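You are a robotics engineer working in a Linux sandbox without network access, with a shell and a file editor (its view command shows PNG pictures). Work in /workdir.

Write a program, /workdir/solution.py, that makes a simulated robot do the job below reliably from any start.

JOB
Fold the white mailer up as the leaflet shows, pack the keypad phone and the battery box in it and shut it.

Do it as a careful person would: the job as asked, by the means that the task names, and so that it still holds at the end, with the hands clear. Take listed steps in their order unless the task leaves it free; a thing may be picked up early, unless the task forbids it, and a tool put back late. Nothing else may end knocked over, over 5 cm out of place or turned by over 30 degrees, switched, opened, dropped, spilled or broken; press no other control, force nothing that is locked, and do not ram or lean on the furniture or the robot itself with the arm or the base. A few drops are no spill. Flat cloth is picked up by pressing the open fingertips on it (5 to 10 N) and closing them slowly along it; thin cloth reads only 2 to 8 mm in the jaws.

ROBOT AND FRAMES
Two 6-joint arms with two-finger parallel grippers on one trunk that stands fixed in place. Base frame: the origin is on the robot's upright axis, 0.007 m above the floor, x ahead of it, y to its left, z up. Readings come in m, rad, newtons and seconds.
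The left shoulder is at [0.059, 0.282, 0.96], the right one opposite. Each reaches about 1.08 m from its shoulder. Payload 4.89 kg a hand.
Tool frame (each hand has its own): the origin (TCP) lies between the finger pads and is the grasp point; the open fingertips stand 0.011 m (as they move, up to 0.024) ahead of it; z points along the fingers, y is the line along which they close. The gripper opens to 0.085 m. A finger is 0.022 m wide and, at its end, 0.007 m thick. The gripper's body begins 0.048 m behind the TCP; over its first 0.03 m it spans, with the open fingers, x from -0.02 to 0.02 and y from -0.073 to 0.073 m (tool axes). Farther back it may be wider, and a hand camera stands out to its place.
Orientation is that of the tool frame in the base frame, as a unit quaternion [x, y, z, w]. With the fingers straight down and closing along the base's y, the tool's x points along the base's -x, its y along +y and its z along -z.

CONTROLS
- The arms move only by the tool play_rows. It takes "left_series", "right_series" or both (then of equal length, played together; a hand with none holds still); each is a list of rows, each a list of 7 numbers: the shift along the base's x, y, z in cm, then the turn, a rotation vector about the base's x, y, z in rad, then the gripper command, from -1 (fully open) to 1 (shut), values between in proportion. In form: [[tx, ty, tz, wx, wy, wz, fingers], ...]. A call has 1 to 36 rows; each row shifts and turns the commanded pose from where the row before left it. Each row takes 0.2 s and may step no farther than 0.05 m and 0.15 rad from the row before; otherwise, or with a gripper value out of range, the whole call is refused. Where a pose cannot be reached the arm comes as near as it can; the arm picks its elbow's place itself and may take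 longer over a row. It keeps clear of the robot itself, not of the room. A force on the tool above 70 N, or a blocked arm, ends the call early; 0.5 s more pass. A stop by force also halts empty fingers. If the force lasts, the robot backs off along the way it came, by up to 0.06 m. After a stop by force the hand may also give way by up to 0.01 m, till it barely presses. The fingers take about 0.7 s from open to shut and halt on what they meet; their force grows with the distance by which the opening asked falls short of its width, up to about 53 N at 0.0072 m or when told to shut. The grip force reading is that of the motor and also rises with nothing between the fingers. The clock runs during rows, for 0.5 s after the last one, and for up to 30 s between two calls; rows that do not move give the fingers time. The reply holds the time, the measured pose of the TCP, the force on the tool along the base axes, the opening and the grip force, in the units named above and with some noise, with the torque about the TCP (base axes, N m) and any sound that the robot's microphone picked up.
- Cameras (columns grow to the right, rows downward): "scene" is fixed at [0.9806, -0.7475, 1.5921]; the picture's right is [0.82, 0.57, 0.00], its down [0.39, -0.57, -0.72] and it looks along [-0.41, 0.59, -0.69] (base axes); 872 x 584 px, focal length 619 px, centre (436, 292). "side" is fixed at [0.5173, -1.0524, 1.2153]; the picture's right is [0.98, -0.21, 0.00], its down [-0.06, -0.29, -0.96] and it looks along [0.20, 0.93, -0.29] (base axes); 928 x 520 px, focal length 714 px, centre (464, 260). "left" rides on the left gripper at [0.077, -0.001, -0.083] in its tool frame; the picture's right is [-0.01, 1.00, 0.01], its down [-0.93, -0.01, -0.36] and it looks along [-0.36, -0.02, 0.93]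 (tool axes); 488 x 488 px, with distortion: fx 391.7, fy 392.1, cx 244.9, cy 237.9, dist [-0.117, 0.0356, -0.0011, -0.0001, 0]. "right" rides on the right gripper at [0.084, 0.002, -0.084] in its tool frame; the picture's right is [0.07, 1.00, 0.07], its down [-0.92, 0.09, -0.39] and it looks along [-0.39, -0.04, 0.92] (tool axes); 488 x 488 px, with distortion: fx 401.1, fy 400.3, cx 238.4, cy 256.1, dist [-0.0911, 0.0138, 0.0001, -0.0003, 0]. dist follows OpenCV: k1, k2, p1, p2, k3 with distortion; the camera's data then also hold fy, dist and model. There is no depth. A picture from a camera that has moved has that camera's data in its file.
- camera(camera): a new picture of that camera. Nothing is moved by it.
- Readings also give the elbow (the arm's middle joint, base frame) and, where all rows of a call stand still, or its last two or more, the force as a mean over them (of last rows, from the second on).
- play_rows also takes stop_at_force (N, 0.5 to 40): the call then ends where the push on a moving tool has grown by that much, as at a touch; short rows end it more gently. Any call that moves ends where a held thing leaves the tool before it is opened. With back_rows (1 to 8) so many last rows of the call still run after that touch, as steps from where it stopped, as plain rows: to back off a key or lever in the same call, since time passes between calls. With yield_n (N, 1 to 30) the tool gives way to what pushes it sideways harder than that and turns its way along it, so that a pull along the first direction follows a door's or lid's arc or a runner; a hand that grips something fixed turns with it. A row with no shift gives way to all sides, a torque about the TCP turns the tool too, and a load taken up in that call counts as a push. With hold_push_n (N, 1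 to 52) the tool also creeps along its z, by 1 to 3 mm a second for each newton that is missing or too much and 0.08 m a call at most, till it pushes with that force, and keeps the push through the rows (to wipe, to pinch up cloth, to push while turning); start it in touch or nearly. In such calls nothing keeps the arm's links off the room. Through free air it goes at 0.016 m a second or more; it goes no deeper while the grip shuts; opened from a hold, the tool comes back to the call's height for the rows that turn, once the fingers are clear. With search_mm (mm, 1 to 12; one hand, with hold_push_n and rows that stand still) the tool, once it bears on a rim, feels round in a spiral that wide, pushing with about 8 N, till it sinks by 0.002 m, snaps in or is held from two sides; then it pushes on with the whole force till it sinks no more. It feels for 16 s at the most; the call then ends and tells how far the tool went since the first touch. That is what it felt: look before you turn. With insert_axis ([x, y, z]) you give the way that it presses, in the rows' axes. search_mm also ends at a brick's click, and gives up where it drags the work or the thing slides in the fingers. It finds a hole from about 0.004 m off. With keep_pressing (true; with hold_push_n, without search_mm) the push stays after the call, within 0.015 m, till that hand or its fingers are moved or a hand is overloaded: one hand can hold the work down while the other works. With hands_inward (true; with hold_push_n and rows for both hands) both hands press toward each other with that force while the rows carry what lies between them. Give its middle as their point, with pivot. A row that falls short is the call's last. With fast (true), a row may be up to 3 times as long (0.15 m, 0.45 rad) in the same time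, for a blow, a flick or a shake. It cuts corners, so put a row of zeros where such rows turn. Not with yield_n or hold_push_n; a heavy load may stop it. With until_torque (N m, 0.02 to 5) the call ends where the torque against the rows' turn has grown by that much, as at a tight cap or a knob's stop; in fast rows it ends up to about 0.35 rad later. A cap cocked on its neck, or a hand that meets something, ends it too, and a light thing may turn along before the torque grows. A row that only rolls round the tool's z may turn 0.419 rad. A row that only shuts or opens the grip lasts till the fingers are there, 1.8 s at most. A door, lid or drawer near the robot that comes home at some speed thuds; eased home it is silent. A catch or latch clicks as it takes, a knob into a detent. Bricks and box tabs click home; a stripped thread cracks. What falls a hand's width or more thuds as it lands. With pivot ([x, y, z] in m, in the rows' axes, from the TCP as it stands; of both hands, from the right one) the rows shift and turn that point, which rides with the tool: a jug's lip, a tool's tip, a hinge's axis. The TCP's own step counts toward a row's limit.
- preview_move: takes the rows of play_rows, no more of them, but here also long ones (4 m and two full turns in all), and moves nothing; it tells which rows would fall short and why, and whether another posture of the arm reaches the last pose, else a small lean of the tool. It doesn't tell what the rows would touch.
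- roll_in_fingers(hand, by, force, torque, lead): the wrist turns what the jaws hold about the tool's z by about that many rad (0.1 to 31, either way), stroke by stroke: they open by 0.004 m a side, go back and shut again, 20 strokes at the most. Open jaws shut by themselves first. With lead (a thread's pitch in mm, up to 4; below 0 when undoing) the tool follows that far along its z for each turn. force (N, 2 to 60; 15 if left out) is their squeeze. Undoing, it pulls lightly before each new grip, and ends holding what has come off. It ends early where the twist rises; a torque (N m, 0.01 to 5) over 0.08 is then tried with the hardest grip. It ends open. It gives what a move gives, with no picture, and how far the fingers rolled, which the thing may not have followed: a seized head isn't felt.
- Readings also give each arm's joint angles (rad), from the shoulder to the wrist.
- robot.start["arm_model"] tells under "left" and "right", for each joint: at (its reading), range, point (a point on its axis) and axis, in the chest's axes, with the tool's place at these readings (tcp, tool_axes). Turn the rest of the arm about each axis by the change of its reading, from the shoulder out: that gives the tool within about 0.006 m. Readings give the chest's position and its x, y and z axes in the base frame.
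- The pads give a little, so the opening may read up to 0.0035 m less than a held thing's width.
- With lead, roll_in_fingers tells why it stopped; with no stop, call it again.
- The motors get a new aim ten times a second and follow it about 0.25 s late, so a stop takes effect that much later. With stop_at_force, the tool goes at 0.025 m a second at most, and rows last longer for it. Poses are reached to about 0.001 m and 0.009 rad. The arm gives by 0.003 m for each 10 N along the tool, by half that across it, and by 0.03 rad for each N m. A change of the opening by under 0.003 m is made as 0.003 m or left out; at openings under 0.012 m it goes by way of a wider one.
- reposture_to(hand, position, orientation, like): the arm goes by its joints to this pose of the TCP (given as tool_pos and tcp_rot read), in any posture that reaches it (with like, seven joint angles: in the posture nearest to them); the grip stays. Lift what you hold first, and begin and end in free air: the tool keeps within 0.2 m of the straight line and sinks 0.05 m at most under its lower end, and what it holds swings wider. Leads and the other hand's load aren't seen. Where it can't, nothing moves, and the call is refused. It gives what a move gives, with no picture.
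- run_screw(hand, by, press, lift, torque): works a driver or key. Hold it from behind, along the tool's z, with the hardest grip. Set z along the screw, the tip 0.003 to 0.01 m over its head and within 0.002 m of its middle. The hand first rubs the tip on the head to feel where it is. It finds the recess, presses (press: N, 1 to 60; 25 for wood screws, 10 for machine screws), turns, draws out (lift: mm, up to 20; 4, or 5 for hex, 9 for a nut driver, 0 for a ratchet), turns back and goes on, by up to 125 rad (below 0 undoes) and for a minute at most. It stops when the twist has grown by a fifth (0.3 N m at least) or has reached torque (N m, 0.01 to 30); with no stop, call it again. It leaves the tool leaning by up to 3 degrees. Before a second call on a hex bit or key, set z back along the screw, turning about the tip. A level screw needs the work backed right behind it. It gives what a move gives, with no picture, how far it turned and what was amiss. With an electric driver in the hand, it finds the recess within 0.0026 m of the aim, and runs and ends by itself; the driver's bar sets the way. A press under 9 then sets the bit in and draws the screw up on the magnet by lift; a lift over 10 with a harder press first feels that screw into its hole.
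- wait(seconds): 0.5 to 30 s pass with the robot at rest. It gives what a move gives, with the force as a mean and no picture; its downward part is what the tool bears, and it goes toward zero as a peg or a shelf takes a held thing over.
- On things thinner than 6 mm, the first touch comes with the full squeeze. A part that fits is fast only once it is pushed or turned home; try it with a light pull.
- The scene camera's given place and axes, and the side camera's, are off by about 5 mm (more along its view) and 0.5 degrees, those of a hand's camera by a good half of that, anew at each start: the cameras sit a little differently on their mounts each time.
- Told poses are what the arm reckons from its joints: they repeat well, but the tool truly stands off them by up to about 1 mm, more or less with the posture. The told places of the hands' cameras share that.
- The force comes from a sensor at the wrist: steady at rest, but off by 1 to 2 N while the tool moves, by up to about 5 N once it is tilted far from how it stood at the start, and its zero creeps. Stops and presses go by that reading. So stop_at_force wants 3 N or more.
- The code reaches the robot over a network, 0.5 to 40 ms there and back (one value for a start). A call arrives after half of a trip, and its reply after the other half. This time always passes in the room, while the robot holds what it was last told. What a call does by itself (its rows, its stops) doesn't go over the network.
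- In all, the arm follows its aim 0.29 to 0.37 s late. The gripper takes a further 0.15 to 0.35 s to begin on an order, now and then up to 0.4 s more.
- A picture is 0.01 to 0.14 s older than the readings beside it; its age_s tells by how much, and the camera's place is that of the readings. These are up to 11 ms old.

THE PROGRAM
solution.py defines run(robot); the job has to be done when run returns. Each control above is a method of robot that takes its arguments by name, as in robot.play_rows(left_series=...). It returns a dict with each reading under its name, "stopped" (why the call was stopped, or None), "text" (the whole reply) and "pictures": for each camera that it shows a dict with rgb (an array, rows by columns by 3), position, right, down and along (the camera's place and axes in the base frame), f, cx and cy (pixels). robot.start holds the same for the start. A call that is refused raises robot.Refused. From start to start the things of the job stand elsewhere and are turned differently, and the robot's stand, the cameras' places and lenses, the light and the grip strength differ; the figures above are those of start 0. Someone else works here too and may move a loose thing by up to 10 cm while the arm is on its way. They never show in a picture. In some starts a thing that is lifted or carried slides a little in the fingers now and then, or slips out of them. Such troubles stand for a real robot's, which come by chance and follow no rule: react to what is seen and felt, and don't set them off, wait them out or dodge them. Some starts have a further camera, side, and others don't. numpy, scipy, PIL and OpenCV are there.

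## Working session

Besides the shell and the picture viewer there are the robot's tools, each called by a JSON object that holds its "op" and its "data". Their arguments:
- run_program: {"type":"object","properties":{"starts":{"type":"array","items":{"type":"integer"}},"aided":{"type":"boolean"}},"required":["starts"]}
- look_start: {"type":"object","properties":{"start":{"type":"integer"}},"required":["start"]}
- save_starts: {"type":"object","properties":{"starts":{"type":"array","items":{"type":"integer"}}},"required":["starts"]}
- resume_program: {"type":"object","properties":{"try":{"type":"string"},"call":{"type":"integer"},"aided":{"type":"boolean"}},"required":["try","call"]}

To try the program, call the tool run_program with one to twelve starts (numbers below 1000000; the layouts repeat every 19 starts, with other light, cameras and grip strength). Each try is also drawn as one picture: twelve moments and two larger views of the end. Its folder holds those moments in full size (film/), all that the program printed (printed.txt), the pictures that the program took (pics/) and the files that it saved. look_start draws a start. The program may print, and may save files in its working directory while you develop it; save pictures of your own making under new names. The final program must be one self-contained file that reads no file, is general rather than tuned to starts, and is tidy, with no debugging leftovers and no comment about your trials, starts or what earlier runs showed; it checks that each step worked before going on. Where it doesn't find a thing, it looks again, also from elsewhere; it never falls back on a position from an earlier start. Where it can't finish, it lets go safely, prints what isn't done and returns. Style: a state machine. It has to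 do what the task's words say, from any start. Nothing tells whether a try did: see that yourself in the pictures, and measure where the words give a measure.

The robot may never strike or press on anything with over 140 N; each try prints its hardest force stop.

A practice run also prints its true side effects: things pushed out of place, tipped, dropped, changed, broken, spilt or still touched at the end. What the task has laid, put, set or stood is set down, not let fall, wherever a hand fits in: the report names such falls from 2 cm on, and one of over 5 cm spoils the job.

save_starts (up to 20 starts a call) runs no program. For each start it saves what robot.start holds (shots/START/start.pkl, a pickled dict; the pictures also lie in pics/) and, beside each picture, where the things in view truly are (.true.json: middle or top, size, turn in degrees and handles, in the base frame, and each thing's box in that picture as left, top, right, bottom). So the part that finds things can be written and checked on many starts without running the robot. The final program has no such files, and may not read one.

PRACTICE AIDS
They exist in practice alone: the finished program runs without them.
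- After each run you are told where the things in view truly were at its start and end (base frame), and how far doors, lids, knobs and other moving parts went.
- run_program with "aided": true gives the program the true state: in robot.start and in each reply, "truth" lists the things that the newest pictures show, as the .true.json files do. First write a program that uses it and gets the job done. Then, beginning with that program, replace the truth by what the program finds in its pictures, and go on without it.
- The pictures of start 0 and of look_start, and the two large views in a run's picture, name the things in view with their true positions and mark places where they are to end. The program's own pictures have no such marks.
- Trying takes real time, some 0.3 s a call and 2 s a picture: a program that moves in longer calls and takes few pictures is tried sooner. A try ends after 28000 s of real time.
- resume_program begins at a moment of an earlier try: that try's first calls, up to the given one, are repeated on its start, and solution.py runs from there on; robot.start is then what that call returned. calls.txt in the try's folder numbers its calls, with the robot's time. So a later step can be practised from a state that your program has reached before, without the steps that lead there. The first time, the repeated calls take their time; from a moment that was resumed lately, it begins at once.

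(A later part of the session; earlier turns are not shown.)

```bash
cd /workdir && cat src/g_bench.py
```

```text
# ---------------------------------------------------------------- skills

CARRY_LIFT = 24.0
GRIPS = {"phone": (22.0, 1.5), "battery box": (1.8, 0.4)}  # force in newtons, step toward it


class Bench(Poses):
    """What is known of the work, and the looks and moves that several states share."""

    def __init__(self, robot):
        self.rig = Rig(robot)
        super().__init__(Frame(np.mean(UPRIGHT_REACH), 0, self.rig.shoulder_height - 200, FRONT))
        self.table = None
        self.items = {}
        self.packed = set()
        self.pressing = set()
        self.steadying = None
        self.carrying = None

    # ---- moving

    def go(self, hand, *poses, **options):
        self.go_both({hand: poses}, **options)

    def go_both(self, ways, **options):
        if not self.rig.move_hands(ways, **options):
            raise Trouble("a hand did not get through: " + str(self.rig.reading["stopped"] or "out of reach"))
        for hand in ways:
            if self.rig.aim[hand][2] > self.box.origin[2] + 68 and np.linalg.norm(self.rig.force(hand)) < 2.5:
                self.rig.trim(hand)

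    def press_on(self, hand, *poses, **options):
        """Follow poses along which card may slip between the fingers.

        The robot takes that for a loss and stops, which also ends the other hand's press; both are taken up again.
        """
        rig, other, poses = self.rig, OTHER[hand], list(poses)
        press = rig.aim[other]
        for _ in range(6):
            if rig.move(hand, *poses, **options):
                return
            if "left the tool" not in str(rig.reading["stopped"]):
                break
            passed = np.argmin([np.linalg.norm(pose[:3] - rig.aim[hand][:3]) for pose in poses])
            poses = poses[min(passed + 1, len(poses) - 1):]
            if rig.aim[other][2] > press[2] + 5:
                rig.move(other, press, speed=40)
        raise Trouble("a hand did not get through: " + str(rig.reading["stopped"] or "out of reach"))

    @property
    def headroom(self):
        """The height at which a hand passes over the mailer."""
        return 235 if self.folds["back"] > 45 else 100

    def way_to(self, hand, pose, clearance):
        """Up to a height over the table, across, and down to the pose."""
        aim, level = self.rig.aim[hand], self.box.origin[2] + clearance
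        return [shifted(aim, z=max(aim[2], level)), shifted(pose, z=max(pose[2], level)), pose]

    def step_aside(self, *sides, clearance=100):
        ways = {HAND_OF_SIDE[side]: self.way_to(HAND_OF_SIDE[side], self.aside(side), clearance) for side in sides}
        self.go_both(ways, still=1)

    def stand_by(self):
        """Bring the hands from anywhere to their waiting places, the higher one first."""
        for side in sorted((-1, 1), key=lambda side: -self.rig.aim[HAND_OF_SIDE[side]][2]):
            self.step_aside(side, clearance=240)

    def rest(self, *hands):
        """Draw hands back in front of their shoulders."""
        poses = {hand: np.r_[self.rig.arm_base[hand] + (290, 0), self.rig.shoulder_height + 100, 180, 0, 0, 0]
                 for hand in hands}
        self.go_both({hand: self.way_to(hand, pose, 240) for hand, pose in poses.items()})

    def nearer_side(self, point):
        return min((-1, 1), key=lambda side: np.linalg.norm(point[:2] - self.rig.arm_base[HAND_OF_SIDE[side]]))

    def feel_top(self, hand, pose):
        """Lower the fingertips from a pose until they touch; the height of what they met."""
        if self.rig.move(hand, shifted(pose, (0, 0, -35)), speed=12, stop_at_force=4):
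            raise Trouble("the fingers did not find the table")
        return self.rig.pose(hand, pose[6])[2] - sole(pose)

    # ---- looking

    def fixed_views(self):
        return [self.rig.look(camera) for camera in self.rig.cameras if camera not in HANDS]

    def look_at(self, hand, target, distance, turn=0.0, lean=0.0, opening=0.0):
        """Bring a hand's camera over the target and take a picture."""
        heading = self.rig.easy_heading(hand, target) + turn
        pose = np.r_[target, heading, lean * unit(heading), opening]
        for _ in range(40):
            pose[:3] = target + tool_of(pose)[1].apply([0.3 * distance - 80, 0, 107 - 0.95 * distance])
            if self.rig.stretch(hand, pose) < 0.95:
                break
            pose[4:6] += unit(heading - turn)
        self.go(hand, *self.way_to(hand, pose, self.headroom), still=1)
        return self.rig.look(hand)

    def overview(self, hand, target):
        """A wide picture of the table round the target, or as near it as the arm easily gets."""
        out = target[:2] - self.rig.arm_base[hand]
        near = self.rig.arm_base[hand] + np.clip(np.hypot(*out), 480, 780) * unit(bearing(out))
        self.rest(OTHER[hand])
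        return self.look_at(hand, np.r_[near, target[2]], 520, lean=12, opening=85)

    def view_table(self, side, depth=220):
        """A wide picture of the table to one side of the mailer."""
        edge = self.table.edges[0]
        target = edge.to_base((edge.to_local(self.box.origin)[0] + side * 330, depth, 0))
        return self.overview(HAND_OF_SIDE[side], target)

    def note_items(self, views):
        """Note where the views first show each thing to pack; returns the names of those seen."""
        seen = {}
        for name, view in itertools.product(ITEM_LENGTHS, views):
            item = name not in seen and find_item(view, name, self.box.origin[2], self.table)
            if item:
                seen[name] = item
        self.items.update(seen)
        return set(seen)

    def locate(self, name):
        """Find a thing where it was last seen or, failing that, anywhere on the table."""
        def looks():
            if name in self.items:
                spot = self.items[name].frame.origin
                yield [self.look_at(HAND_OF_SIDE[self.choose_grasp(self.items[name])[0]], spot, 370, opening=85)]
            for hand in HANDS:
                yield [self.overview(hand, self.box.origin)]
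            for depth, side in itertools.product((120, 360), (-1, 1)):
                yield [self.view_table(side, depth), *self.fixed_views()]

        if not any(name in self.note_items(views) for views in looks()):
            raise Trouble(f"the {name} is not to be seen")
        return self.items[name]

    def observe(self, *free, views=None):
        """Bring the mailer's place, the named folds and its contents up to date; returns how far it has moved."""
        views = views or [self.rig.look(hand) for hand in HANDS if self.rig.aim[hand][2] > self.box.origin[2] + 65]
        box, folds, support = follow_mailer(views + self.fixed_views(), self.box, self.folds, free)
        if support < 0.7:
            raise Trouble("the mailer is not to be seen")
        moved = np.linalg.norm(box.origin - self.box.origin) + 2 * abs(wrap(box.yaw - self.box.yaw))
        self.box, self.folds = box, folds
        if self.is_rolled(-1, 1):
            self.packed |= {name for name in ITEM_LENGTHS for view in views if lies_inside(view, name, box)}
        return moved

    # ---- holding the mailer

    def bear_down(self, side, touch, force, clearance, swerve=0.0):
        """Go past the pose of first touch until the arm's give makes the force; then trim it and ease the sideways load."""
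        rig, hand = self.rig, HAND_OF_SIDE[side]
        above = shifted(touch, self.box.axes @ (side * swerve, 0, 35))
        self.go(hand, *self.way_to(hand, above, clearance), still=2)
        wanted = rig.force(hand) + (0, 0, force)
        self.pressing.add(side)
        self.steadying = side
        self.go(hand, shifted(touch, (0, 0, 12)), shifted(touch, (0, 0, -force / 2.3)), speed=40, still=2)
        self.go(hand, shifted(rig.aim[hand], np.clip((0.28, 0.28, 0.4) * (rig.force(hand) - wanted), -6, 6)))

    def hold(self, side, x, y, lean=22, force=33, turn=0, clearance=90):
        """Press the flat card onto the table with one hand's shut fingertips."""
        pose = self.box.pose((side * x, y, CARD), FRONT + side * turn, (side * lean, 0))
        pose = self.rig.within_reach(HAND_OF_SIDE[side], pose)
        self.bear_down(side, shifted(pose, (0, 0, sole(pose))), force, clearance)

    def hold_floor(self, side):
        """Press the floor panel flat against the weight of the lid, unless that hand does so already."""
        if side not in self.pressing:
            self.hold(side, 40, 18, force=38, clearance=140)
            self.folds["floor"] = 0

    def hold_rim(self, side):
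        """Press the box onto the table by the top of a side wall, unless that hand does so already."""
        if side not in self.pressing:
            pose = self.box.pose((side * (SIDE_X + 5), -15, RIM_Z), FRONT + side * 90, (side * 17, 0))
            self.bear_down(side, pose, 33, 110, swerve=12)

    def let_go(self, side):
        """Unload a hand, if it presses, along the way in which it is loaded, and lift it."""
        if side in self.pressing:
            self.pressing.remove(side)
            hand = HAND_OF_SIDE[side]
            unloaded = np.r_[self.rig.pose(hand, 0)[:3], self.rig.aim[hand][3:]]
            self.go(hand, unloaded, shifted(unloaded, (0, 0, 12)), speed=50)

    def grip_front(self, side):
        """Take the front wall by its upper edge, however it leans, and keep it upright."""
        hand, out = HAND_OF_SIDE[side], WALL_H * cos(self.folds["front"])

        def at(y, z, opening):
            return self.box.pose((side * 45, -WALL_Y - y, z), FRONT + side * 90, (side * 12, 0), opening)

        self.steadying = side
        self.go(hand, *self.way_to(hand, at(out - 4, 75, 32), 80), still=1)
        self.go(hand, at(out - 4, 38, 32), at(4, 30, 32), at(0, 30, 14), at(0, 30, 0), speed=80, still=3)

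    def release(self, side, opening=30, lift=50):
        """Open the fingers that grip a wall, and draw them off it."""
        hand = HAND_OF_SIDE[side]
        self.press_on(hand, shifted(self.rig.aim[hand], opening=opening), still=2)
        self.press_on(hand, shifted(self.rig.aim[hand], (0, 0, lift)), speed=120)

    def grip_flap(self, side, depth):
        hand, angles = HAND_OF_SIDE[side], (self.folds["lid"], self.folds["flap"])
        self.go(hand, *self.way_to(hand, self.astride_flap(side, -20, 36, *angles), 235), still=1)
        self.go(hand, *(self.astride_flap(side, depth, opening, *angles) for opening in (20, 0)), speed=100, still=3)

    def release_flap(self, side, depth):
        hand = HAND_OF_SIDE[side]
        self.press_on(hand, shifted(self.rig.aim[hand], opening=26), still=2)
        self.press_on(hand, shifted(self.rig.aim[hand], back=depth + 25))
        self.step_aside(side, clearance=240)

    def square_back_wall(self, side):
        """Push the back wall upright from behind, by a wing of the lid."""
        def at(x, y):
            return self.box.pose((side * x, y, 122), FRONT, (side * 40, 0))

        hand = HAND_OF_SIDE[side]
        behind = WALL_Y + 32 + 145 * cos(min(self.folds["back"], 80)) - 80 * sin(min(self.folds["lid"], 0))
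        self.go(hand, at(180, behind))
        self.go(hand, at(108, behind), at(108, 54), speed=90, still=6)
        self.go(hand, at(108, behind), at(190, behind))

    def raise_flat_side(self, side):
        """Stand a side's outer wall up and bend the inner wall over; the fingers end astride them."""
        rig, hand, helper = self.rig, HAND_OF_SIDE[side], HAND_OF_SIDE[-side]
        way = [self.behind_side(side, angle) for angle in np.linspace(13, 169, 18)]

        # Tipping the box back by its front wall lets the finger under the flat panels.
        grip = rig.aim[helper]
        self.go_both({hand: self.way_to(hand, shifted(way[0], self.box.axes @ (0, -35, 0)), 75),
                      helper: [self.pitched(grip, WALL_Y, 0, -angle) for angle in range(3, 19, 3)]})
        self.go(hand, way[0], speed=60)
        self.go(helper, grip, speed=40)
        self.go(hand, *way, speed=100)
        self.go(hand, self.astride_side(side, -10, 14), speed=25, still=2)
        self.press_on(hand, self.astride_side(side, 10, 13), speed=30)
        if rig.force(hand)[2] > 15:
            raise Trouble("a finger has caught on the wall's top")

    def raise_sprung_side(self, side):
        """Stand up a side whose creases are bent already; the fingers end astride it."""
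        hand = HAND_OF_SIDE[side]
        way = [self.astride_sprung_side(side, angle) for angle in np.linspace(self.folds["outer", side], 88, 8)]
        self.go(hand, *self.way_to(hand, shifted(way[0], self.box.axes @ (side * 16, 0, 0), back=35), 150), still=1)
        self.press_on(hand, shifted(way[0], self.box.axes @ (side * 12, 0, 0)), *way, speed=40)

    def level_wall_top(self, side):
        """Press the inner edge of a rolled wall's top, which leaning ears may have kept from going fully home."""
        self.bear_down(side, self.box.pose((side * (SIDE_X - TOP_W + 1), -8, RIM_Z + CARD / 2), FRONT), 22, 110)
        self.let_go(side)
        self.step_aside(side)

    def bend_lid_back(self, side):
        """Bend the lid so that it stays leaning back, out of the packing hand's way."""
        hand = HAND_OF_SIDE[side]
        way = [self.before_lid(side, angle) for angle in range(-12, 49, 12)]
        self.go(hand, shifted(way[0], self.box.axes @ (0, -40, 0)), still=2)
        self.go(hand, *way, speed=90, still=10)
        self.go(hand, *way[::-1], self.aside(side))
        self.folds["lid"] = -20

    # ---- carrying things

    def way_in(self, side, item):
        """The points, in the mailer's frame, by which a side's hand brings a thing round the lid to the box."""
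        x, y = self.box.to_local(item.frame.origin)
        if y > 0:
            return [(side * 200, min(y, 280)), (side * 200, 0)]
        return [min(np.hypot(x, y), 190) * unit(bearing((x, y)))]

    def choose_grasp(self, item):
        """The side, the heading and the lean along the thing with which its long sides are best reached."""
        def awkwardness(grasp):
            side, heading, lean = grasp
            hand, pose = HAND_OF_SIDE[side], item.frame.pose((0, 0, 4), heading, (lean, 0))
            strain = abs(self.rig.stretch(hand, pose) - 0.6)
            twist = abs(wrap(pose[3] - self.rig.easy_heading(hand, pose)))
            across = -side * self.box.to_local(pose)[0] if self.is_rolled(-1, 1) else side * pose[1]
            gate = self.box.to_base((*self.way_in(side, item)[-1], 0))
            over_floor = self.is_rolled(-1, 1) and self.table.depth(gate) < 0
            return 180 * max(strain - 0.375, 0) + 0.2 * abs(lean) + twist / 2000 + (across + 250 * over_floor) / 800

        return min(itertools.product((-1, 1), (RIGHT, LEFT), range(-36, 37, 3)), key=awkwardness)

    def get_at(self, name):
        """Find a thing and choose its grasp; while it lies too far out for any, draw it nearer."""
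        for _ in range(4):
            item = self.locate(name)
            side, heading, lean = self.choose_grasp(item)
            if self.rig.stretch(HAND_OF_SIDE[side], item.frame.pose((0, 0, 4), heading, (lean, 0))) < 0.985:
                return side, heading, lean
            top = item.frame.to_base((0, 0, Item.HEIGHT))
            inward = np.r_[unit(bearing(self.rig.arm_base[HAND_OF_SIDE[side]] - top[:2])), 0]
            self.drag(top + 10 * inward, top + 80 * inward, 6)
        raise Trouble(f"the {name} is out of reach")

    def drag(self, start, end, force):
        """Press lightly on a thing's top and draw it along; it lags a little behind. Returns the hand that did it."""
        side = self.nearer_side((start + end) / 2)
        hand = HAND_OF_SIDE[side]
        self.rest(OTHER[hand])
        above = self.rig.within_reach(hand, np.r_[start + (0, 0, 18), self.rig.easy_heading(hand, start), 0, 0, 0])
        self.go(hand, *self.way_to(hand, above, self.headroom))
        self.bear_down(side, shifted(above, z=self.feel_top(hand, above) + sole(above)), force, 0)
        self.go(hand, shifted(self.rig.aim[hand], 1.25 * (end - start)), speed=40)
        self.let_go(side)
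        return hand

    def over_item(self, grasp, frame, height, opening):
        side, heading, lean = grasp
        pose = self.rig.within_reach(HAND_OF_SIDE[side], frame.pose((0, 0, 4), heading, (lean, 0), opening))
        return shifted(pose, z=frame.origin[2] + max(height, sole(pose) + 2))

    def grip_gently(self, hand, name):
        """Shut the fingers a little farther each time, until they hold the thing as hard as it safely bears.

        They make no small steps, so each time they begin from a wider opening.
        """
        (force, step), width = GRIPS[name], self.items[name].width
        for opening in np.arange(width + 1, width - 10 - force / 2, -step):
            for slack in (step + 3.8, 0):
                self.rig.move(hand, shifted(self.rig.aim[hand], opening=opening + slack), still=1)
            if self.rig.squeeze(hand) > force:
                return
        raise Trouble("there was nothing between the fingers")

    def off_centre(self, hand, name):
        """From between the fingertips to the middle of the thing there, along its length."""
        aim = self.rig.aim[hand]
        under = Frame(*aim[:2], aim[2] - max(4, sole(aim) + 2), aim[3])
        return under.axes[:, 0] * (reach_of(self.rig.look(hand), name, under) - self.items[name].length / 2)

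    def pick(self, name, grasp):
        """Take a thing by its long sides and lift it just clear of what else lies on the table."""
        hand, clearance = HAND_OF_SIDE[grasp[0]], self.headroom
        for _ in range(3):
            aimed_at = self.items[name].frame
            self.go(hand, *self.way_to(hand, self.over_item(grasp, aimed_at, 90, 85), clearance), still=1)
            self.note_items([self.rig.look(hand)])
            item, clearance = self.items[name], 90
            if np.linalg.norm(item.frame.origin - aimed_at.origin) < 12:
                break
        opening = min(85, item.width + 22)
        self.go(hand, self.over_item(grasp, item.frame, 32, opening))
        self.go(hand, self.over_item(grasp, item.frame, 4, opening), speed=25, stop_at_force=8)
        if np.linalg.norm(self.off_centre(hand, name)) > 16:
            raise Trouble(f"the {name} has been moved")
        self.grip_gently(hand, name)
        self.carrying = hand
        self.carry(shifted(self.rig.aim[hand], (0, 0, CARRY_LIFT)), speed=60)

    def carry(self, *poses, **options):
        self.go(self.carrying, *poses, **options)
        if self.rig.squeeze(self.carrying) < 0.4:
            raise Trouble("the thing has slipped out of the fingers")

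    def set_down(self, lowest):
        """Lower the carried thing until it rests, or to a height over the table, and open the fingers a little."""
        rig, hand, self.carrying = self.rig, self.carrying, None
        rig.move(hand, shifted(rig.aim[hand], z=self.box.origin[2] + lowest), speed=20, stop_at_force=4)
        self.press_on(hand, shifted(rig.aim[hand], (0, 0, 1), opening=min(85, rig.opening(hand) + 7)), still=2)
        self.go(hand, shifted(rig.aim[hand], (0, 0, 70)))

    def shift_item(self, name, taken):
        """Put a thing where an upright hand reaches it and it is clear of the taken points."""
        side, *_ = grasp = self.get_at(name)
        hand = HAND_OF_SIDE[side]
        self.rest(OTHER[hand])
        self.pick(name, grasp)
        item, held = self.items[name], self.rig.aim[hand]
        others = [other for key, other in self.items.items() if key != name and key not in self.packed]
        spot = free_spot(item, others, taken, self.table, self.rig.arm_base, side)
        turned = Frame(*spot.origin, spot.yaw - item.frame.yaw)
        self.carry(turned.pose((0, 0, held[2] - spot.origin[2]), held[3], held[4:6], held[6]))
        self.set_down(1)
        self.rest(hand)
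        item.frame = spot

    def withdraw(self):
        """Set down what is carried, let go of the card and draw back, last with the hand that steadies the mailer."""
        rig = self.rig
        for side in sorted((-1, 1), key=lambda side: side == self.steadying):
            hand = HAND_OF_SIDE[side]
            with contextlib.suppress(Trouble):
                self.let_go(side)
                if hand == self.carrying:
                    self.set_down(1)
                elif rig.opening(hand) > CARD / 2:
                    self.press_on(hand, shifted(rig.aim[hand], opening=min(85, rig.opening(hand) + 14)), still=2)
                if rig.aim[hand][2] < self.box.origin[2] + 190:
                    self.press_on(hand, shifted(rig.aim[hand], back=70), speed=80, still=2)
            rig.resync(hand, rig.aim[hand][6])
```

```bash
cd /workdir && cat src/h_steps.py; cat src/d_table.py
```

```text
# ---------------------------------------------------------------- the job

Stage = namedtuple("Stage", "state side least")


def stages_led_by(lead):
    """The leaflet's steps: the state, the side that works, and the least angles (or count) that it must leave."""
    def ears(side):
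        return {("front ear", side): 83, ("back ear", side): 83}

    return [Stage("lift_front", lead, {"front": 20}),
            Stage("raise_back", lead, {"back": 17}),
            Stage("fold_front", -lead, {"front": 79}),
            Stage("fold_back", lead, {"back": 79}),
            *(Stage("fold_ears", side, ears(side)) for side in (-lead, lead)),
            *(Stage("roll_side", side, {("outer", side): 80}) for side in (lead, -lead)),
            *(Stage("pack", 0, {"packed": count}) for count in (1, 2)),
            *(Stage("fold_wing", side, {("wing", side): 85}) for side in (-lead, lead)),
            Stage("fold_flap", lead, {"flap": 42}),
            Stage("tuck_flap", lead, {"lid": 72}),
            Stage("press_lid", lead, {"lid": 77})]


class Job(Bench):
    """The state machine: each state is a method that returns the name of the next, or None at the end."""

    MOST_RECOVERIES, MOST_PLANS = 6, 10

    def __init__(self, robot):
        super().__init__(robot)
        self.state = "survey"
        self.visits = Counter()
        self.stages = []
        self.legs = []
        self.in_the_way = []
        self.cleared = []

    @property
    def side(self):
        return self.stages[0].side

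    def advance(self):
        self.visits[self.state] += 1
        try:
            self.state = getattr(self, self.state)()
        except (Trouble, self.rig.robot.Refused) as trouble:
            print(f"{self.state}: {trouble}")
            self.state = "recover" if self.visits["recover"] < self.MOST_RECOVERIES else "give_up"

    def stage_is_done(self):
        reached = {**self.folds, "packed": len(self.packed)}
        return all(reached[name] >= least for name, least in self.stages[0].least.items())

    # ---- between the stages

    def check(self):
        """Go on to the next stage if the last look bears this one out."""
        if not self.stage_is_done():
            raise Trouble(f"{self.stages[0].state} did not take")
        self.stages.pop(0)
        self.visits.clear()
        return self.stages[0].state if self.stages else "finish"

    def recover(self):
        """Let go, look at the work from beside it or, failing that, from above, and take the stage up again."""
        self.withdraw()
        if not self.stages:
            self.rest(*HANDS)
            return "survey"
        loose = ("floor", "front", "back") if self.folds["back"] < 45 else ("lid",)
        self.stand_by()
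        try:
            self.observe(*self.stages[0].least, *loose)
        except Trouble:
            views = [self.overview(hand, self.box.origin) for hand in HANDS]
            self.stand_by()
            self.observe(*self.stages[0].least, *loose, views=views)
        return "check" if self.stage_is_done() else self.stages[0].state

    def give_up(self):
        self.withdraw()
        with contextlib.suppress(Trouble):
            self.rest(*HANDS)
        print("Not done:", ", ".join(stage.state.replace("_", " ") for stage in self.stages or stages_led_by(1)))

    def finish(self):
        print("The mailer is folded, packed and shut.")

    # ---- getting the flat blank into place

    def survey(self):
        """Find the flat blank, the table and the things to pack."""
        def spot_blank(views):
            heights = self.rig.shoulder_height - np.arange(120, 340, 50)
            blank, support = max((find_blank(view, heights) for view in views), key=lambda found: found[1])
            if support > 0.5:
                self.box = blank
            return support > 0.5

        spotted = spot_blank(self.fixed_views())
        views = [self.overview(hand, self.box.to_base((*BLANK_MIDDLE, 0))) for hand in HANDS]
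        self.rest(*HANDS)
        views += self.fixed_views()
        if not spotted and not spot_blank(views):
            raise Trouble("the flat mailer is not to be seen")
        self.box, _, support = fit_mailer(views, self.box, {}, reaches=(25, 16, 8, 4, 2), height=True,
                                          cameras=self.rig.cameras.values())
        if support < 0.5:
            raise Trouble("the cameras do not agree on the flat mailer")
        for view in views:
            view.learn_colours(self.box)
        self.table = Table(views, self.box)
        views = [self.view_table(side) for side in (-1, 1)] + views
        self.table = Table(views, self.box)
        for name in set(ITEM_LENGTHS) - self.note_items(views):
            self.locate(name)
        return "plan"

    def plan(self):
        """Choose the next move that brings the blank to where both arms can fold it."""
        movable = [name for name in self.items if name not in self.cleared]
        self.in_the_way, self.legs = plan_slide(self.box, self.table, self.items, movable, self.rig.arm_base)
        if self.in_the_way:
            return "make_room"
        if not self.legs or self.visits["plan"] > self.MOST_PLANS:
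            return "measure"
        return "drag_blank" if self.legs[0][0] is None else "slide_blank"

    def make_room(self):
        name = self.in_the_way[0]
        frames = [self.box] + [frame for _, leg in self.legs for frame in leg]
        self.rest(*HANDS)
        self.shift_item(name, covered(ELBOW_ROOM, frames))
        self.cleared.append(name)
        return "plan"

    def drag_blank(self):
        start, end = (frame.to_base((*BLANK_MIDDLE, CARD)) for frame in (self.box, self.legs[0][1][-1]))
        hand = self.drag(start, end, 10)
        self.box = self.legs[0][1][-1]
        self.look_at(hand, end, 420)
        self.observe()
        return "plan"

    def slide_blank(self):
        """Cage the blank between both hands' fingertips and take it along the plan's first leg."""
        rig, (cage, frames) = self.rig, self.legs[0]

        def caging(side, frame, slack, lift):
            pose = frame.pose((*(side * cage * (CAGE_CORNER + slack)), 0), headings[side])
            pose = rig.within_reach(HAND_OF_SIDE[side], pose)
            return shifted(pose, z=tops[side] + sole(pose) + lift)

        def twist(side, heading):
            spots = [frame.pose((*(side * cage * CAGE_CORNER), 0), heading) for frame in frames]
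            return max(abs(wrap(spot[3] - rig.easy_heading(HAND_OF_SIDE[side], spot))) for spot in spots)

        def both(way, **options):
            self.go_both({hand: way(side) for side, hand in HAND_OF_SIDE.items()}, **options)

        headings = {side: min((FRONT, BACK), key=lambda heading: twist(side, heading)) for side in (-1, 1)}
        tops = dict.fromkeys((-1, 1), self.box.origin[2])
        loose, tight = (7, 14), (0.8, 0.6)
        both(lambda side: self.way_to(HAND_OF_SIDE[side], caging(side, self.box, loose, 75), 75), still=1)
        if self.observe() > 10:
            return "plan"
        both(lambda side: [caging(side, self.box, loose, 14)])
        for side, hand in HAND_OF_SIDE.items():
            tops[side] = self.feel_top(hand, rig.aim[hand])

        # The fingertips brush the table so as not to ride over the card, and go slowly so as not to judder.
        both(lambda side: [caging(side, self.box, slack, -0.3) for slack in (loose, tight)], speed=25)
        both(lambda side: [caging(side, frame, tight, -0.3) for frame in frames], speed=32)
        both(lambda side: [caging(side, frames[-1], (5, 5), lift) for lift in (1, 120)], still=1)
        self.box = frames[-1]
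        self.observe()
        return "plan"

    def measure(self):
        """Fix the table's height by touch, and the blank's place and the cameras' mounts from close views."""
        rig, middle = self.rig, self.box.to_base((0, 30, 0))
        place = Places(*self.box.origin[:2], self.box.yaw, self.table, rig.arm_base)
        lead = min((-1, 1), key=place.strain)
        hand = HAND_OF_SIDE[lead]
        probe = rig.within_reach(hand, self.box.pose((0, 15, 15), FRONT))
        self.rest(OTHER[hand])
        self.go(hand, *self.way_to(hand, probe, 90))
        top = self.feel_top(hand, probe) - CARD
        views = []
        for hand in (hand, OTHER[hand]):
            views += [self.look_at(hand, middle, *stance) for stance in ((300, -75), (300, 75), (400, 0, 20))]
            self.rest(hand)
        self.box, _, support = fit_mailer(views + self.fixed_views(), Frame(*self.box.origin[:2], top, self.box.yaw), {},
                                          reaches=(10, 6, 3, 2, 2), cameras=rig.cameras.values())
        if support < 0.7:
            raise Trouble("the flat mailer is not where it was")
        self.stages = stages_led_by(lead)
        self.visits.clear()
        return self.stages[0].state

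    # ---- front and back wall

    def lift_front(self):
        """Lift the front wall off the table by the friction of a fingertip pressed against its edge."""
        side, hand = self.side, HAND_OF_SIDE[self.side]
        self.step_aside(-1, 1)
        self.observe()
        start = max(self.folds["front"], 0)

        def at(angle, squeeze):
            return self.at_front_edge(side, angle, squeeze, WALL_H * sin(start))

        above = shifted(at(start, -6), (0, 0, 10))
        self.go(hand, *self.way_to(hand, above, 90))
        level = self.feel_top(hand, above) - 1.2
        self.hold(-side, 0, 20, lean=30, force=48, turn=70)
        self.go(hand, shifted(above, z=level), shifted(at(start, 6.5), z=level), speed=14, still=2)
        self.go(hand, *(at(angle, 6.5) for angle in np.arange(start + 4, 73, 4)), speed=30, still=2)
        self.go(hand, shifted(self.rig.aim[hand], self.box.axes @ (0, -50, 0)), speed=70)
        self.let_go(-side)
        self.step_aside(-1, 1)
        self.folds["front"] = 30
        self.observe("front")
        return "check"

    def raise_back(self):
        """With the back wall held flat, swing the floor up by the front wall, which breaks the back crease."""
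        side, hand, front = self.side, HAND_OF_SIDE[self.side], self.folds["front"]
        self.hold(-side, 30, 92, lean=15, turn=70)
        way = [self.pushing(FRONT, side * 40, (-WALL_Y, CARD / 2) + 2 * WALL_Y * unit(angle),
                            angle + np.interp(angle, [0, 6, 66], [22, front, front + 10]), 48, 35, side * 22)
               for angle in range(0, 67, 6)]
        self.go(hand, *self.way_to(hand, shifted(way[0], self.box.axes @ (0, -32, 0)), 70))
        self.go(hand, *way, speed=100, still=10)
        self.go(hand, *way[-2:3:-1], shifted(way[4], self.box.axes @ (0, -30, 0)), speed=100)
        self.let_go(-side)
        self.step_aside(-side, clearance=130)
        self.hold_floor(side)
        self.folds["back"] = 26
        self.observe("front", "back")
        return "check"

    def fold_front(self):
        """Bend the front wall so far past upright that it springs back to upright."""
        side, hand = self.side, HAND_OF_SIDE[self.side]
        self.hold_floor(-side)
        way = [self.pushing(FRONT, side * 45, (WALL_Y, CARD / 2), angle, 50, np.interp(angle, [30, 130], [35, 10]), side * 8)
               for angle in np.linspace(21, 148, 11)]
        self.go(hand, *self.way_to(hand, shifted(way[0], self.box.axes @ (0, -32, 0)), 90))
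        self.go(hand, *way[:-3], speed=60)
        self.go(hand, *way[-3:], speed=18)
        self.rig.wait(6)
        self.go(hand, *way[-2:2:-1], speed=110)
        self.step_aside(side, clearance=120)
        self.folds["front"] = 84
        self.observe("front")
        return "check"

    def fold_back(self):
        """Raise the lid by its flap, then slide down behind it and bend the back wall far past upright."""
        side, hand = self.side, HAND_OF_SIDE[self.side]

        def behind(angle, radius):
            return self.pushing(BACK, -side * 10, (WALL_Y, CARD / 2), angle, radius, 0, side * 8)

        self.hold(-side, 137, -12, lean=32, force=37, turn=90)
        self.let_go(side)
        self.step_aside(side, clearance=120)
        rising = [self.under_flap(side, angle) for angle in range(10, 131, 10)]
        self.go(hand, shifted(rising[0], self.box.axes @ (side * 110, 0, 0)), rising[0])
        self.go(hand, *rising)
        self.go(hand, behind(138, 150), behind(141, 100), behind(144, 52), behind(148, 50), speed=110)
        self.rig.wait(6)
        self.go(hand, behind(140, 52), behind(135, 170), *rising[:4:-1])
        self.go(hand, shifted(self.rig.aim[hand], self.box.axes @ (side * 130, 0, 0)), self.aside(side), still=1)
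        self.let_go(-side)
        self.step_aside(-side)
        self.folds.update(floor=0, back=83)
        self.observe("front", "back")
        return "check"

    # ---- ears and side walls

    def fold_ears(self):
        side, hand = self.side, HAND_OF_SIDE[self.side]
        self.hold(-side, 38, -6, turn=90)
        for wall, start in (("back", -15), ("front", -30)):
            way = [self.behind_ear(wall, side, angle) for angle in range(start, 166, 15)]
            self.go(hand, *self.way_to(hand, shifted(way[0], self.box.axes @ (side * 31, 0, 3)), 75))
            self.go(hand, *way, speed=70)
            self.rig.wait(4)
            self.go(hand, *way[-2:-9:-1], speed=100)
            self.go(hand, shifted(way[-8], self.box.axes @ (side * 60, 0, 30)))
            self.folds[wall + " ear", side] = 93
        self.let_go(-side)
        self.step_aside(-1, 1)
        self.observe("front", "back", ("front ear", side), ("back ear", side))
        return "check"

    def roll_side(self):
        """Raise a side's panels, roll the inner wall over the ears, and press its tabs into their slots."""
        rig, side, hand = self.rig, self.side, HAND_OF_SIDE[self.side]
        first = not self.is_rolled(-side)
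        self.grip_front(-side)
        if first:
            self.square_back_wall(side)
        if self.folds["inner", side] > 25:
            self.raise_sprung_side(side)
        else:
            self.raise_flat_side(side)

        rig.clicks = 0
        way = [self.astride_side(side, angle, 0) for angle in (30, 50, 65, 75, 83, 90)]
        pinch = shifted(way[-1], opening=6)
        self.press_on(hand, *way[:2], speed=30)
        for pose in way[2:-1]:
            self.press_on(hand, pose, speed=30)
        self.press_on(hand, pinch, speed=30, still=2)
        if not 2.4 * CARD < rig.opening(hand) < 4.3 * CARD:
            raise Trouble("the fingers have not shut on the wall's three layers")

        # The palm presses on the wall's top while the fingers keep the inner wall over the slots.
        self.press_on(hand, shifted(pinch, z=self.box.origin[2] - 10), speed=20, still=2)
        self.folds.update(side_folds(side, 90, 180), front=90, back=90)
        self.release(-side)
        if not rig.clicks:
            self.step_aside(-side)
            self.square_back_wall(-side)
            self.step_aside(-side)
        if rig.clicks and self.folds["lid"] > -10:
            self.bend_lid_back(-side)
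        self.press_on(hand, shifted(pinch, z=self.box.origin[2] + 11), speed=60)
        self.release(side, lift=70)
        self.step_aside(-1, 1)
        if not rig.clicks:
            raise Trouble("the tabs did not click home")
        if not first:
            self.level_wall_top(-side)
        self.observe("lid", ("outer", side))
        return "check"

    # ---- packing

    def pack(self):
        """Lay the next thing lengthwise in the middle of the box."""
        name = next(name for name in ITEM_LENGTHS if name not in self.packed)
        side, heading, lean = grasp = self.get_at(name)
        hand = HAND_OF_SIDE[side]
        self.step_aside(-side, clearance=240)
        self.pick(name, grasp)

        def at(x, y, z):
            return self.box.pose((x, y - 2.5, z), FRONT + side * 90, (side * lean * cos(heading), 0), self.rig.aim[hand][6])

        way = self.way_in(side, self.items[name])
        self.observe()
        self.carry(*(at(*point, CARRY_LIFT + 5) for point in way), at(*way[-1], 85), at(0, 0, 85), still=1)
        slid = np.clip(self.off_centre(hand, name) @ self.box.axes[:, 0], -25, 25)
        self.carry(at(-slid, 0, 85), at(-slid, 0, 50))
        self.set_down(19)
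        self.step_aside(side)
        self.observe("lid")
        return "check"

    # ---- the lid

    def fold_wing(self):
        """While the other hand steadies the lid, bend a wing so far in that it springs back to square."""
        side, hand = self.side, HAND_OF_SIDE[self.side]
        self.grip_flap(-side, 63)
        way = [self.behind_wing(side, angle, self.folds["lid"]) for angle in range(-15, 166, 15)]
        self.go(hand, *(shifted(way[0], self.box.axes @ (side * x, 12, 0)) for x in (45, 0)), still=1)
        self.go(hand, *way, speed=65)
        self.rig.wait(4)
        self.go(hand, *way[-2:4:-1], speed=100)
        self.go(hand, shifted(way[5], self.box.axes @ (side * 60, 0, 0)), self.aside(side))
        self.release_flap(-side, 63)
        self.folds["wing", side] = 93
        self.observe("lid", ("wing", side))
        return "check"

    def fold_flap(self):
        """Pinch the flap and turn it against the lid, which leans back meanwhile."""
        side, hand = self.side, HAND_OF_SIDE[self.side]
        self.hold_rim(-side)
        self.grip_flap(side, 44)
        for angles in np.linspace((self.folds["lid"], self.folds["flap"]), (-48, 96), 4)[1:]:
            self.press_on(hand, self.astride_flap(side, 44, 0, *angles), speed=40)
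        self.rig.wait(5)
        self.press_on(hand, *(self.astride_flap(side, 44, 0, *angles) for angles in ((-30, 70), (-15, 54))), speed=60)
        self.release_flap(side, 44)
        self.folds.update(lid=-20, flap=54)
        self.observe("lid", "flap")
        return "check"

    def tuck_flap(self):
        """Bring the lid down between two fingers, the front one curling the flap in behind the front wall."""
        side, hand = self.side, HAND_OF_SIDE[self.side]
        self.hold_rim(-side)
        way = [self.astride_lid(side, lid, flap, -8, widest=0)
               for lid, flap in np.linspace((self.folds["lid"], self.folds["flap"]), (10, 63), 4)]
        self.go(hand, *self.way_to(hand, shifted(way[0], self.box.axes @ (0, 14, 0)), 235))
        self.go(hand, *way, speed=50)
        self.go(hand, self.astride_lid(side, 10, 63, -8, 30), speed=25, still=1)
        for lid, flap, lean, slack in ((20, 68, -5, 20), (30, 78, 0, 10), (38, 92, 5, 3), (43, 108, 9, 0),
                                       (48, 123, 13, 0), (58, 124, 19, 0), (68, 120, 24, 0)):
            self.press_on(hand, self.astride_lid(side, lid, flap, lean, slack), speed=25)
        for lid, opening, lean in ((76, 48, 8), (80, 70, 3), (89, 70, -3)):
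            self.press_on(hand, self.on_lid(side, lid, 64, opening, lean), speed=20)
        self.go(hand, shifted(self.rig.aim[hand], (0, 0, 70)), speed=80)
        self.let_go(-side)
        self.step_aside(-1, 1)
        self.folds.update(lid=88, flap=90)
        self.observe("lid", "flap")
        return "check"

    def press_lid(self):
        side, hand = self.side, HAND_OF_SIDE[self.side]
        home = self.on_lid(side, 90, 92, 0, 0)
        self.go(hand, *self.way_to(hand, shifted(home, (0, 0, 30)), 130), still=1)
        self.go(hand, shifted(home, (0, 0, -8)), speed=30)
        self.rig.wait(3)
        if self.rig.pose(hand)[2] > home[2]:
            raise Trouble("the lid does not go down flush")
        self.step_aside(side)
        self.folds.update(lid=91, flap=86)
        self.observe("lid")
        return "check"


def run(robot):
    job = Job(robot)
    while job.state:
        job.advance()


# ---------------------------------------------------------------- the table and what lies on it

class Table:
    """The top round the flat blank. Its near edge and its ends are frames with y pointing over the top."""

    def __init__(self, views, blank):
        self.chart = chart = Chart(*WORK_AREA, blank.origin[2], 3)
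        local = blank.to_local(chart.points).reshape(-1, 2)
        card = np.any([panel.covers(local) for panel in PANELS.values()], 0).reshape(chart.points.shape[:2])
        card = ndimage.binary_dilation(card, iterations=4)
        layers = []
        for view in views:
            colours, seen = chart.draw(view)
            logs = cv2.GaussianBlur(np.log(colours + 8), (0, 0), 0.8)
            layers.append((logs, seen & ~card, seen & view.camera.is_bare(colours)))
        middle = blank.to_base((0, WALL_Y, 0))
        edge = self.best_border(layers, middle, np.arange(-80, 80, 0.5), np.arange(20, 400, 3.0), 450)[1]
        ends = [self.best_border(layers, edge.to_base((0, 200, 0)), edge.yaw + turn + np.arange(-1, 1.1, 0.5),
                                 np.arange(100, 750, 3.0), 200) for turn in (0, 180)]
        self.edges = [edge] + [end for clarity, end in ends if clarity > 0.25]
        bare = ndimage.binary_closing(np.any([top for _, _, top in layers], 0) | card, iterations=3)
        depth = self.depth(chart.points)
        self.room = chart.cell * ndimage.distance_transform_edt(
            ndimage.binary_fill_holes((bare | (depth < 15)) & (depth > -280)))
        patches = ndimage.label(ndimage.binary_opening(bare & (depth > 15), iterations=3))[0]
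        self.width = np.percentile(edge.to_local(chart.points[patches == patches[chart.cells(middle)]])[:, 1], 99.7)

    def best_border(self, layers, point, normals, depths, half_length):
        """The straight line, at one of the depths short of the point, along which the top most clearly ends."""
        best = -1.0, None
        for normal in normals:
            feet = point[:2] - depths[:, None] * unit(normal)
            line = feet[:, None] + np.arange(-half_length, half_length, 6)[:, None] * unit(normal - 90)
            near, far, farther = (self.chart.cells(line + by * unit(normal)) for by in (-4, 4, 10))
            total, count = 0, 0
            for logs, seen, top in layers:
                step = np.linalg.norm(logs[far] - logs[near], axis=-1)
                total = total + step / (step + 0.4) * (seen[near] & seen[far] & top[farther])
                count = count + seen[near]
            score = total.sum(1) / (count.sum(1) + half_length / 6)
            if score.max() > best[0]:
                best = score.max(), Frame(*feet[score.argmax()], point[2], normal - 90)
        return best

    def depth(self, points):
        """How far points lie within the edges."""
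        return np.min([edge.to_local(points)[..., 1] for edge in self.edges], 0)

    def room_at(self, points):
        """How far points are from what stands at the back of the top."""
        return self.room[self.chart.cells(points)]

    def short_of_wall(self, points):
        """How far points are from a wall along the back of the top, which may run on past its ends."""
        return self.width - self.edges[0].to_local(points)[..., 1]


class Item:
    """A thing to pack: its frame stands on the table under its middle, with x along its length."""

    HEIGHT = 17.0

    def __init__(self, frame, length, width):
        self.frame, self.length, self.width = frame, length, width

    def distance(self, points):
        """How far points lie outside its footprint."""
        beyond = np.abs(self.frame.to_local(points)) - (self.length / 2, self.width / 2)
        return np.linalg.norm(np.maximum(beyond, 0), axis=-1)


ITEM_LENGTHS = {"phone": (88, 140), "battery box": (66, 110)}
ITEM_WIDTHS = (32, 72)


def has_colour_of(name, colours):
    red, green, blue = np.moveaxis(colours + 8, -1, 0)
    if name == "phone":
        return (blue > 1.2 * red) & (blue > 1.1 * green) & (red < 110)
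    return (green > 1.3 * red) & (green > 1.1 * blue)


def find_item(view, name, z, table):
    """The named thing lying on the table at height z, or None."""
    chart = Chart(*WORK_AREA, z + Item.HEIGHT / 2, 1.5)
    colours, seen = chart.draw(view)
    coloured = has_colour_of(name, colours) & seen
    if name == "phone":
        dark = colours[..., 0] < 0.4 * np.percentile(view.rgb[..., 0], 75)
        coloured = ndimage.binary_dilation(ndimage.binary_opening(coloured), iterations=8, mask=coloured | dark & seen)
    coloured = cv2.morphologyEx(np.uint8(coloured), cv2.MORPH_CLOSE, np.ones((7, 7)))
    best = 0.75, None
    for contour in cv2.findContours(coloured, cv2.RETR_EXTERNAL, cv2.CHAIN_APPROX_SIMPLE)[0]:
        centre, cells, angle = rect = cv2.minAreaRect(contour)
        frame = Frame(*(chart.low + chart.cell * np.array(centre)), z, angle + 90 * (cells[1] > cells[0]))
        slant = np.abs(frame.to_local(view.eye)) / (view.eye[2] - z)
        length, width = chart.cell * (np.sort(cells)[::-1] + 1) - 0.8 * Item.HEIGHT * slant
        corners = np.c_[chart.low + chart.cell * cv2.boxPoints(rect), [chart.z] * 4]
        sized = ITEM_LENGTHS[name][0] < length < ITEM_LENGTHS[name][1] and ITEM_WIDTHS[0] < width < ITEM_WIDTHS[1]
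        on_table = min(table.depth(frame.origin), table.room_at(frame.origin)) > 0
        if sized and on_table and view.shows(view.project(corners), 4).all():
            squareness = cv2.contourArea(cv2.convexHull(contour)) / np.prod(cells)
            if squareness > best[0]:
                best = squareness, Item(frame, length, width)
    return best[1]


def seen_on(view, name, frame, xs, ys, z):
    """Where the named thing shows on a level grid in a frame."""
    pixels = view.project(frame.to_base(np.stack(np.meshgrid(xs, ys, z), -1)[:, :, 0]))
    return has_colour_of(name, view.colours(pixels)) & view.shows(pixels)


def reach_of(view, name, frame):
    """How far the named thing reaches along the x of a frame on which it lies."""
    widths = [seen_on(view, name, frame, np.arange(110), np.arange(-28, 29), z).sum(0) for z in (1, Item.HEIGHT - 1)]
    return min(max(np.flatnonzero(width > 12), default=0) for width in widths)


def lies_inside(view, name, box):
    """Whether the named thing shows through the opening of the folded box."""
    return seen_on(view, name, box, np.arange(-78, 79), np.arange(-46, 47), RIM_Z).sum() > 400
```

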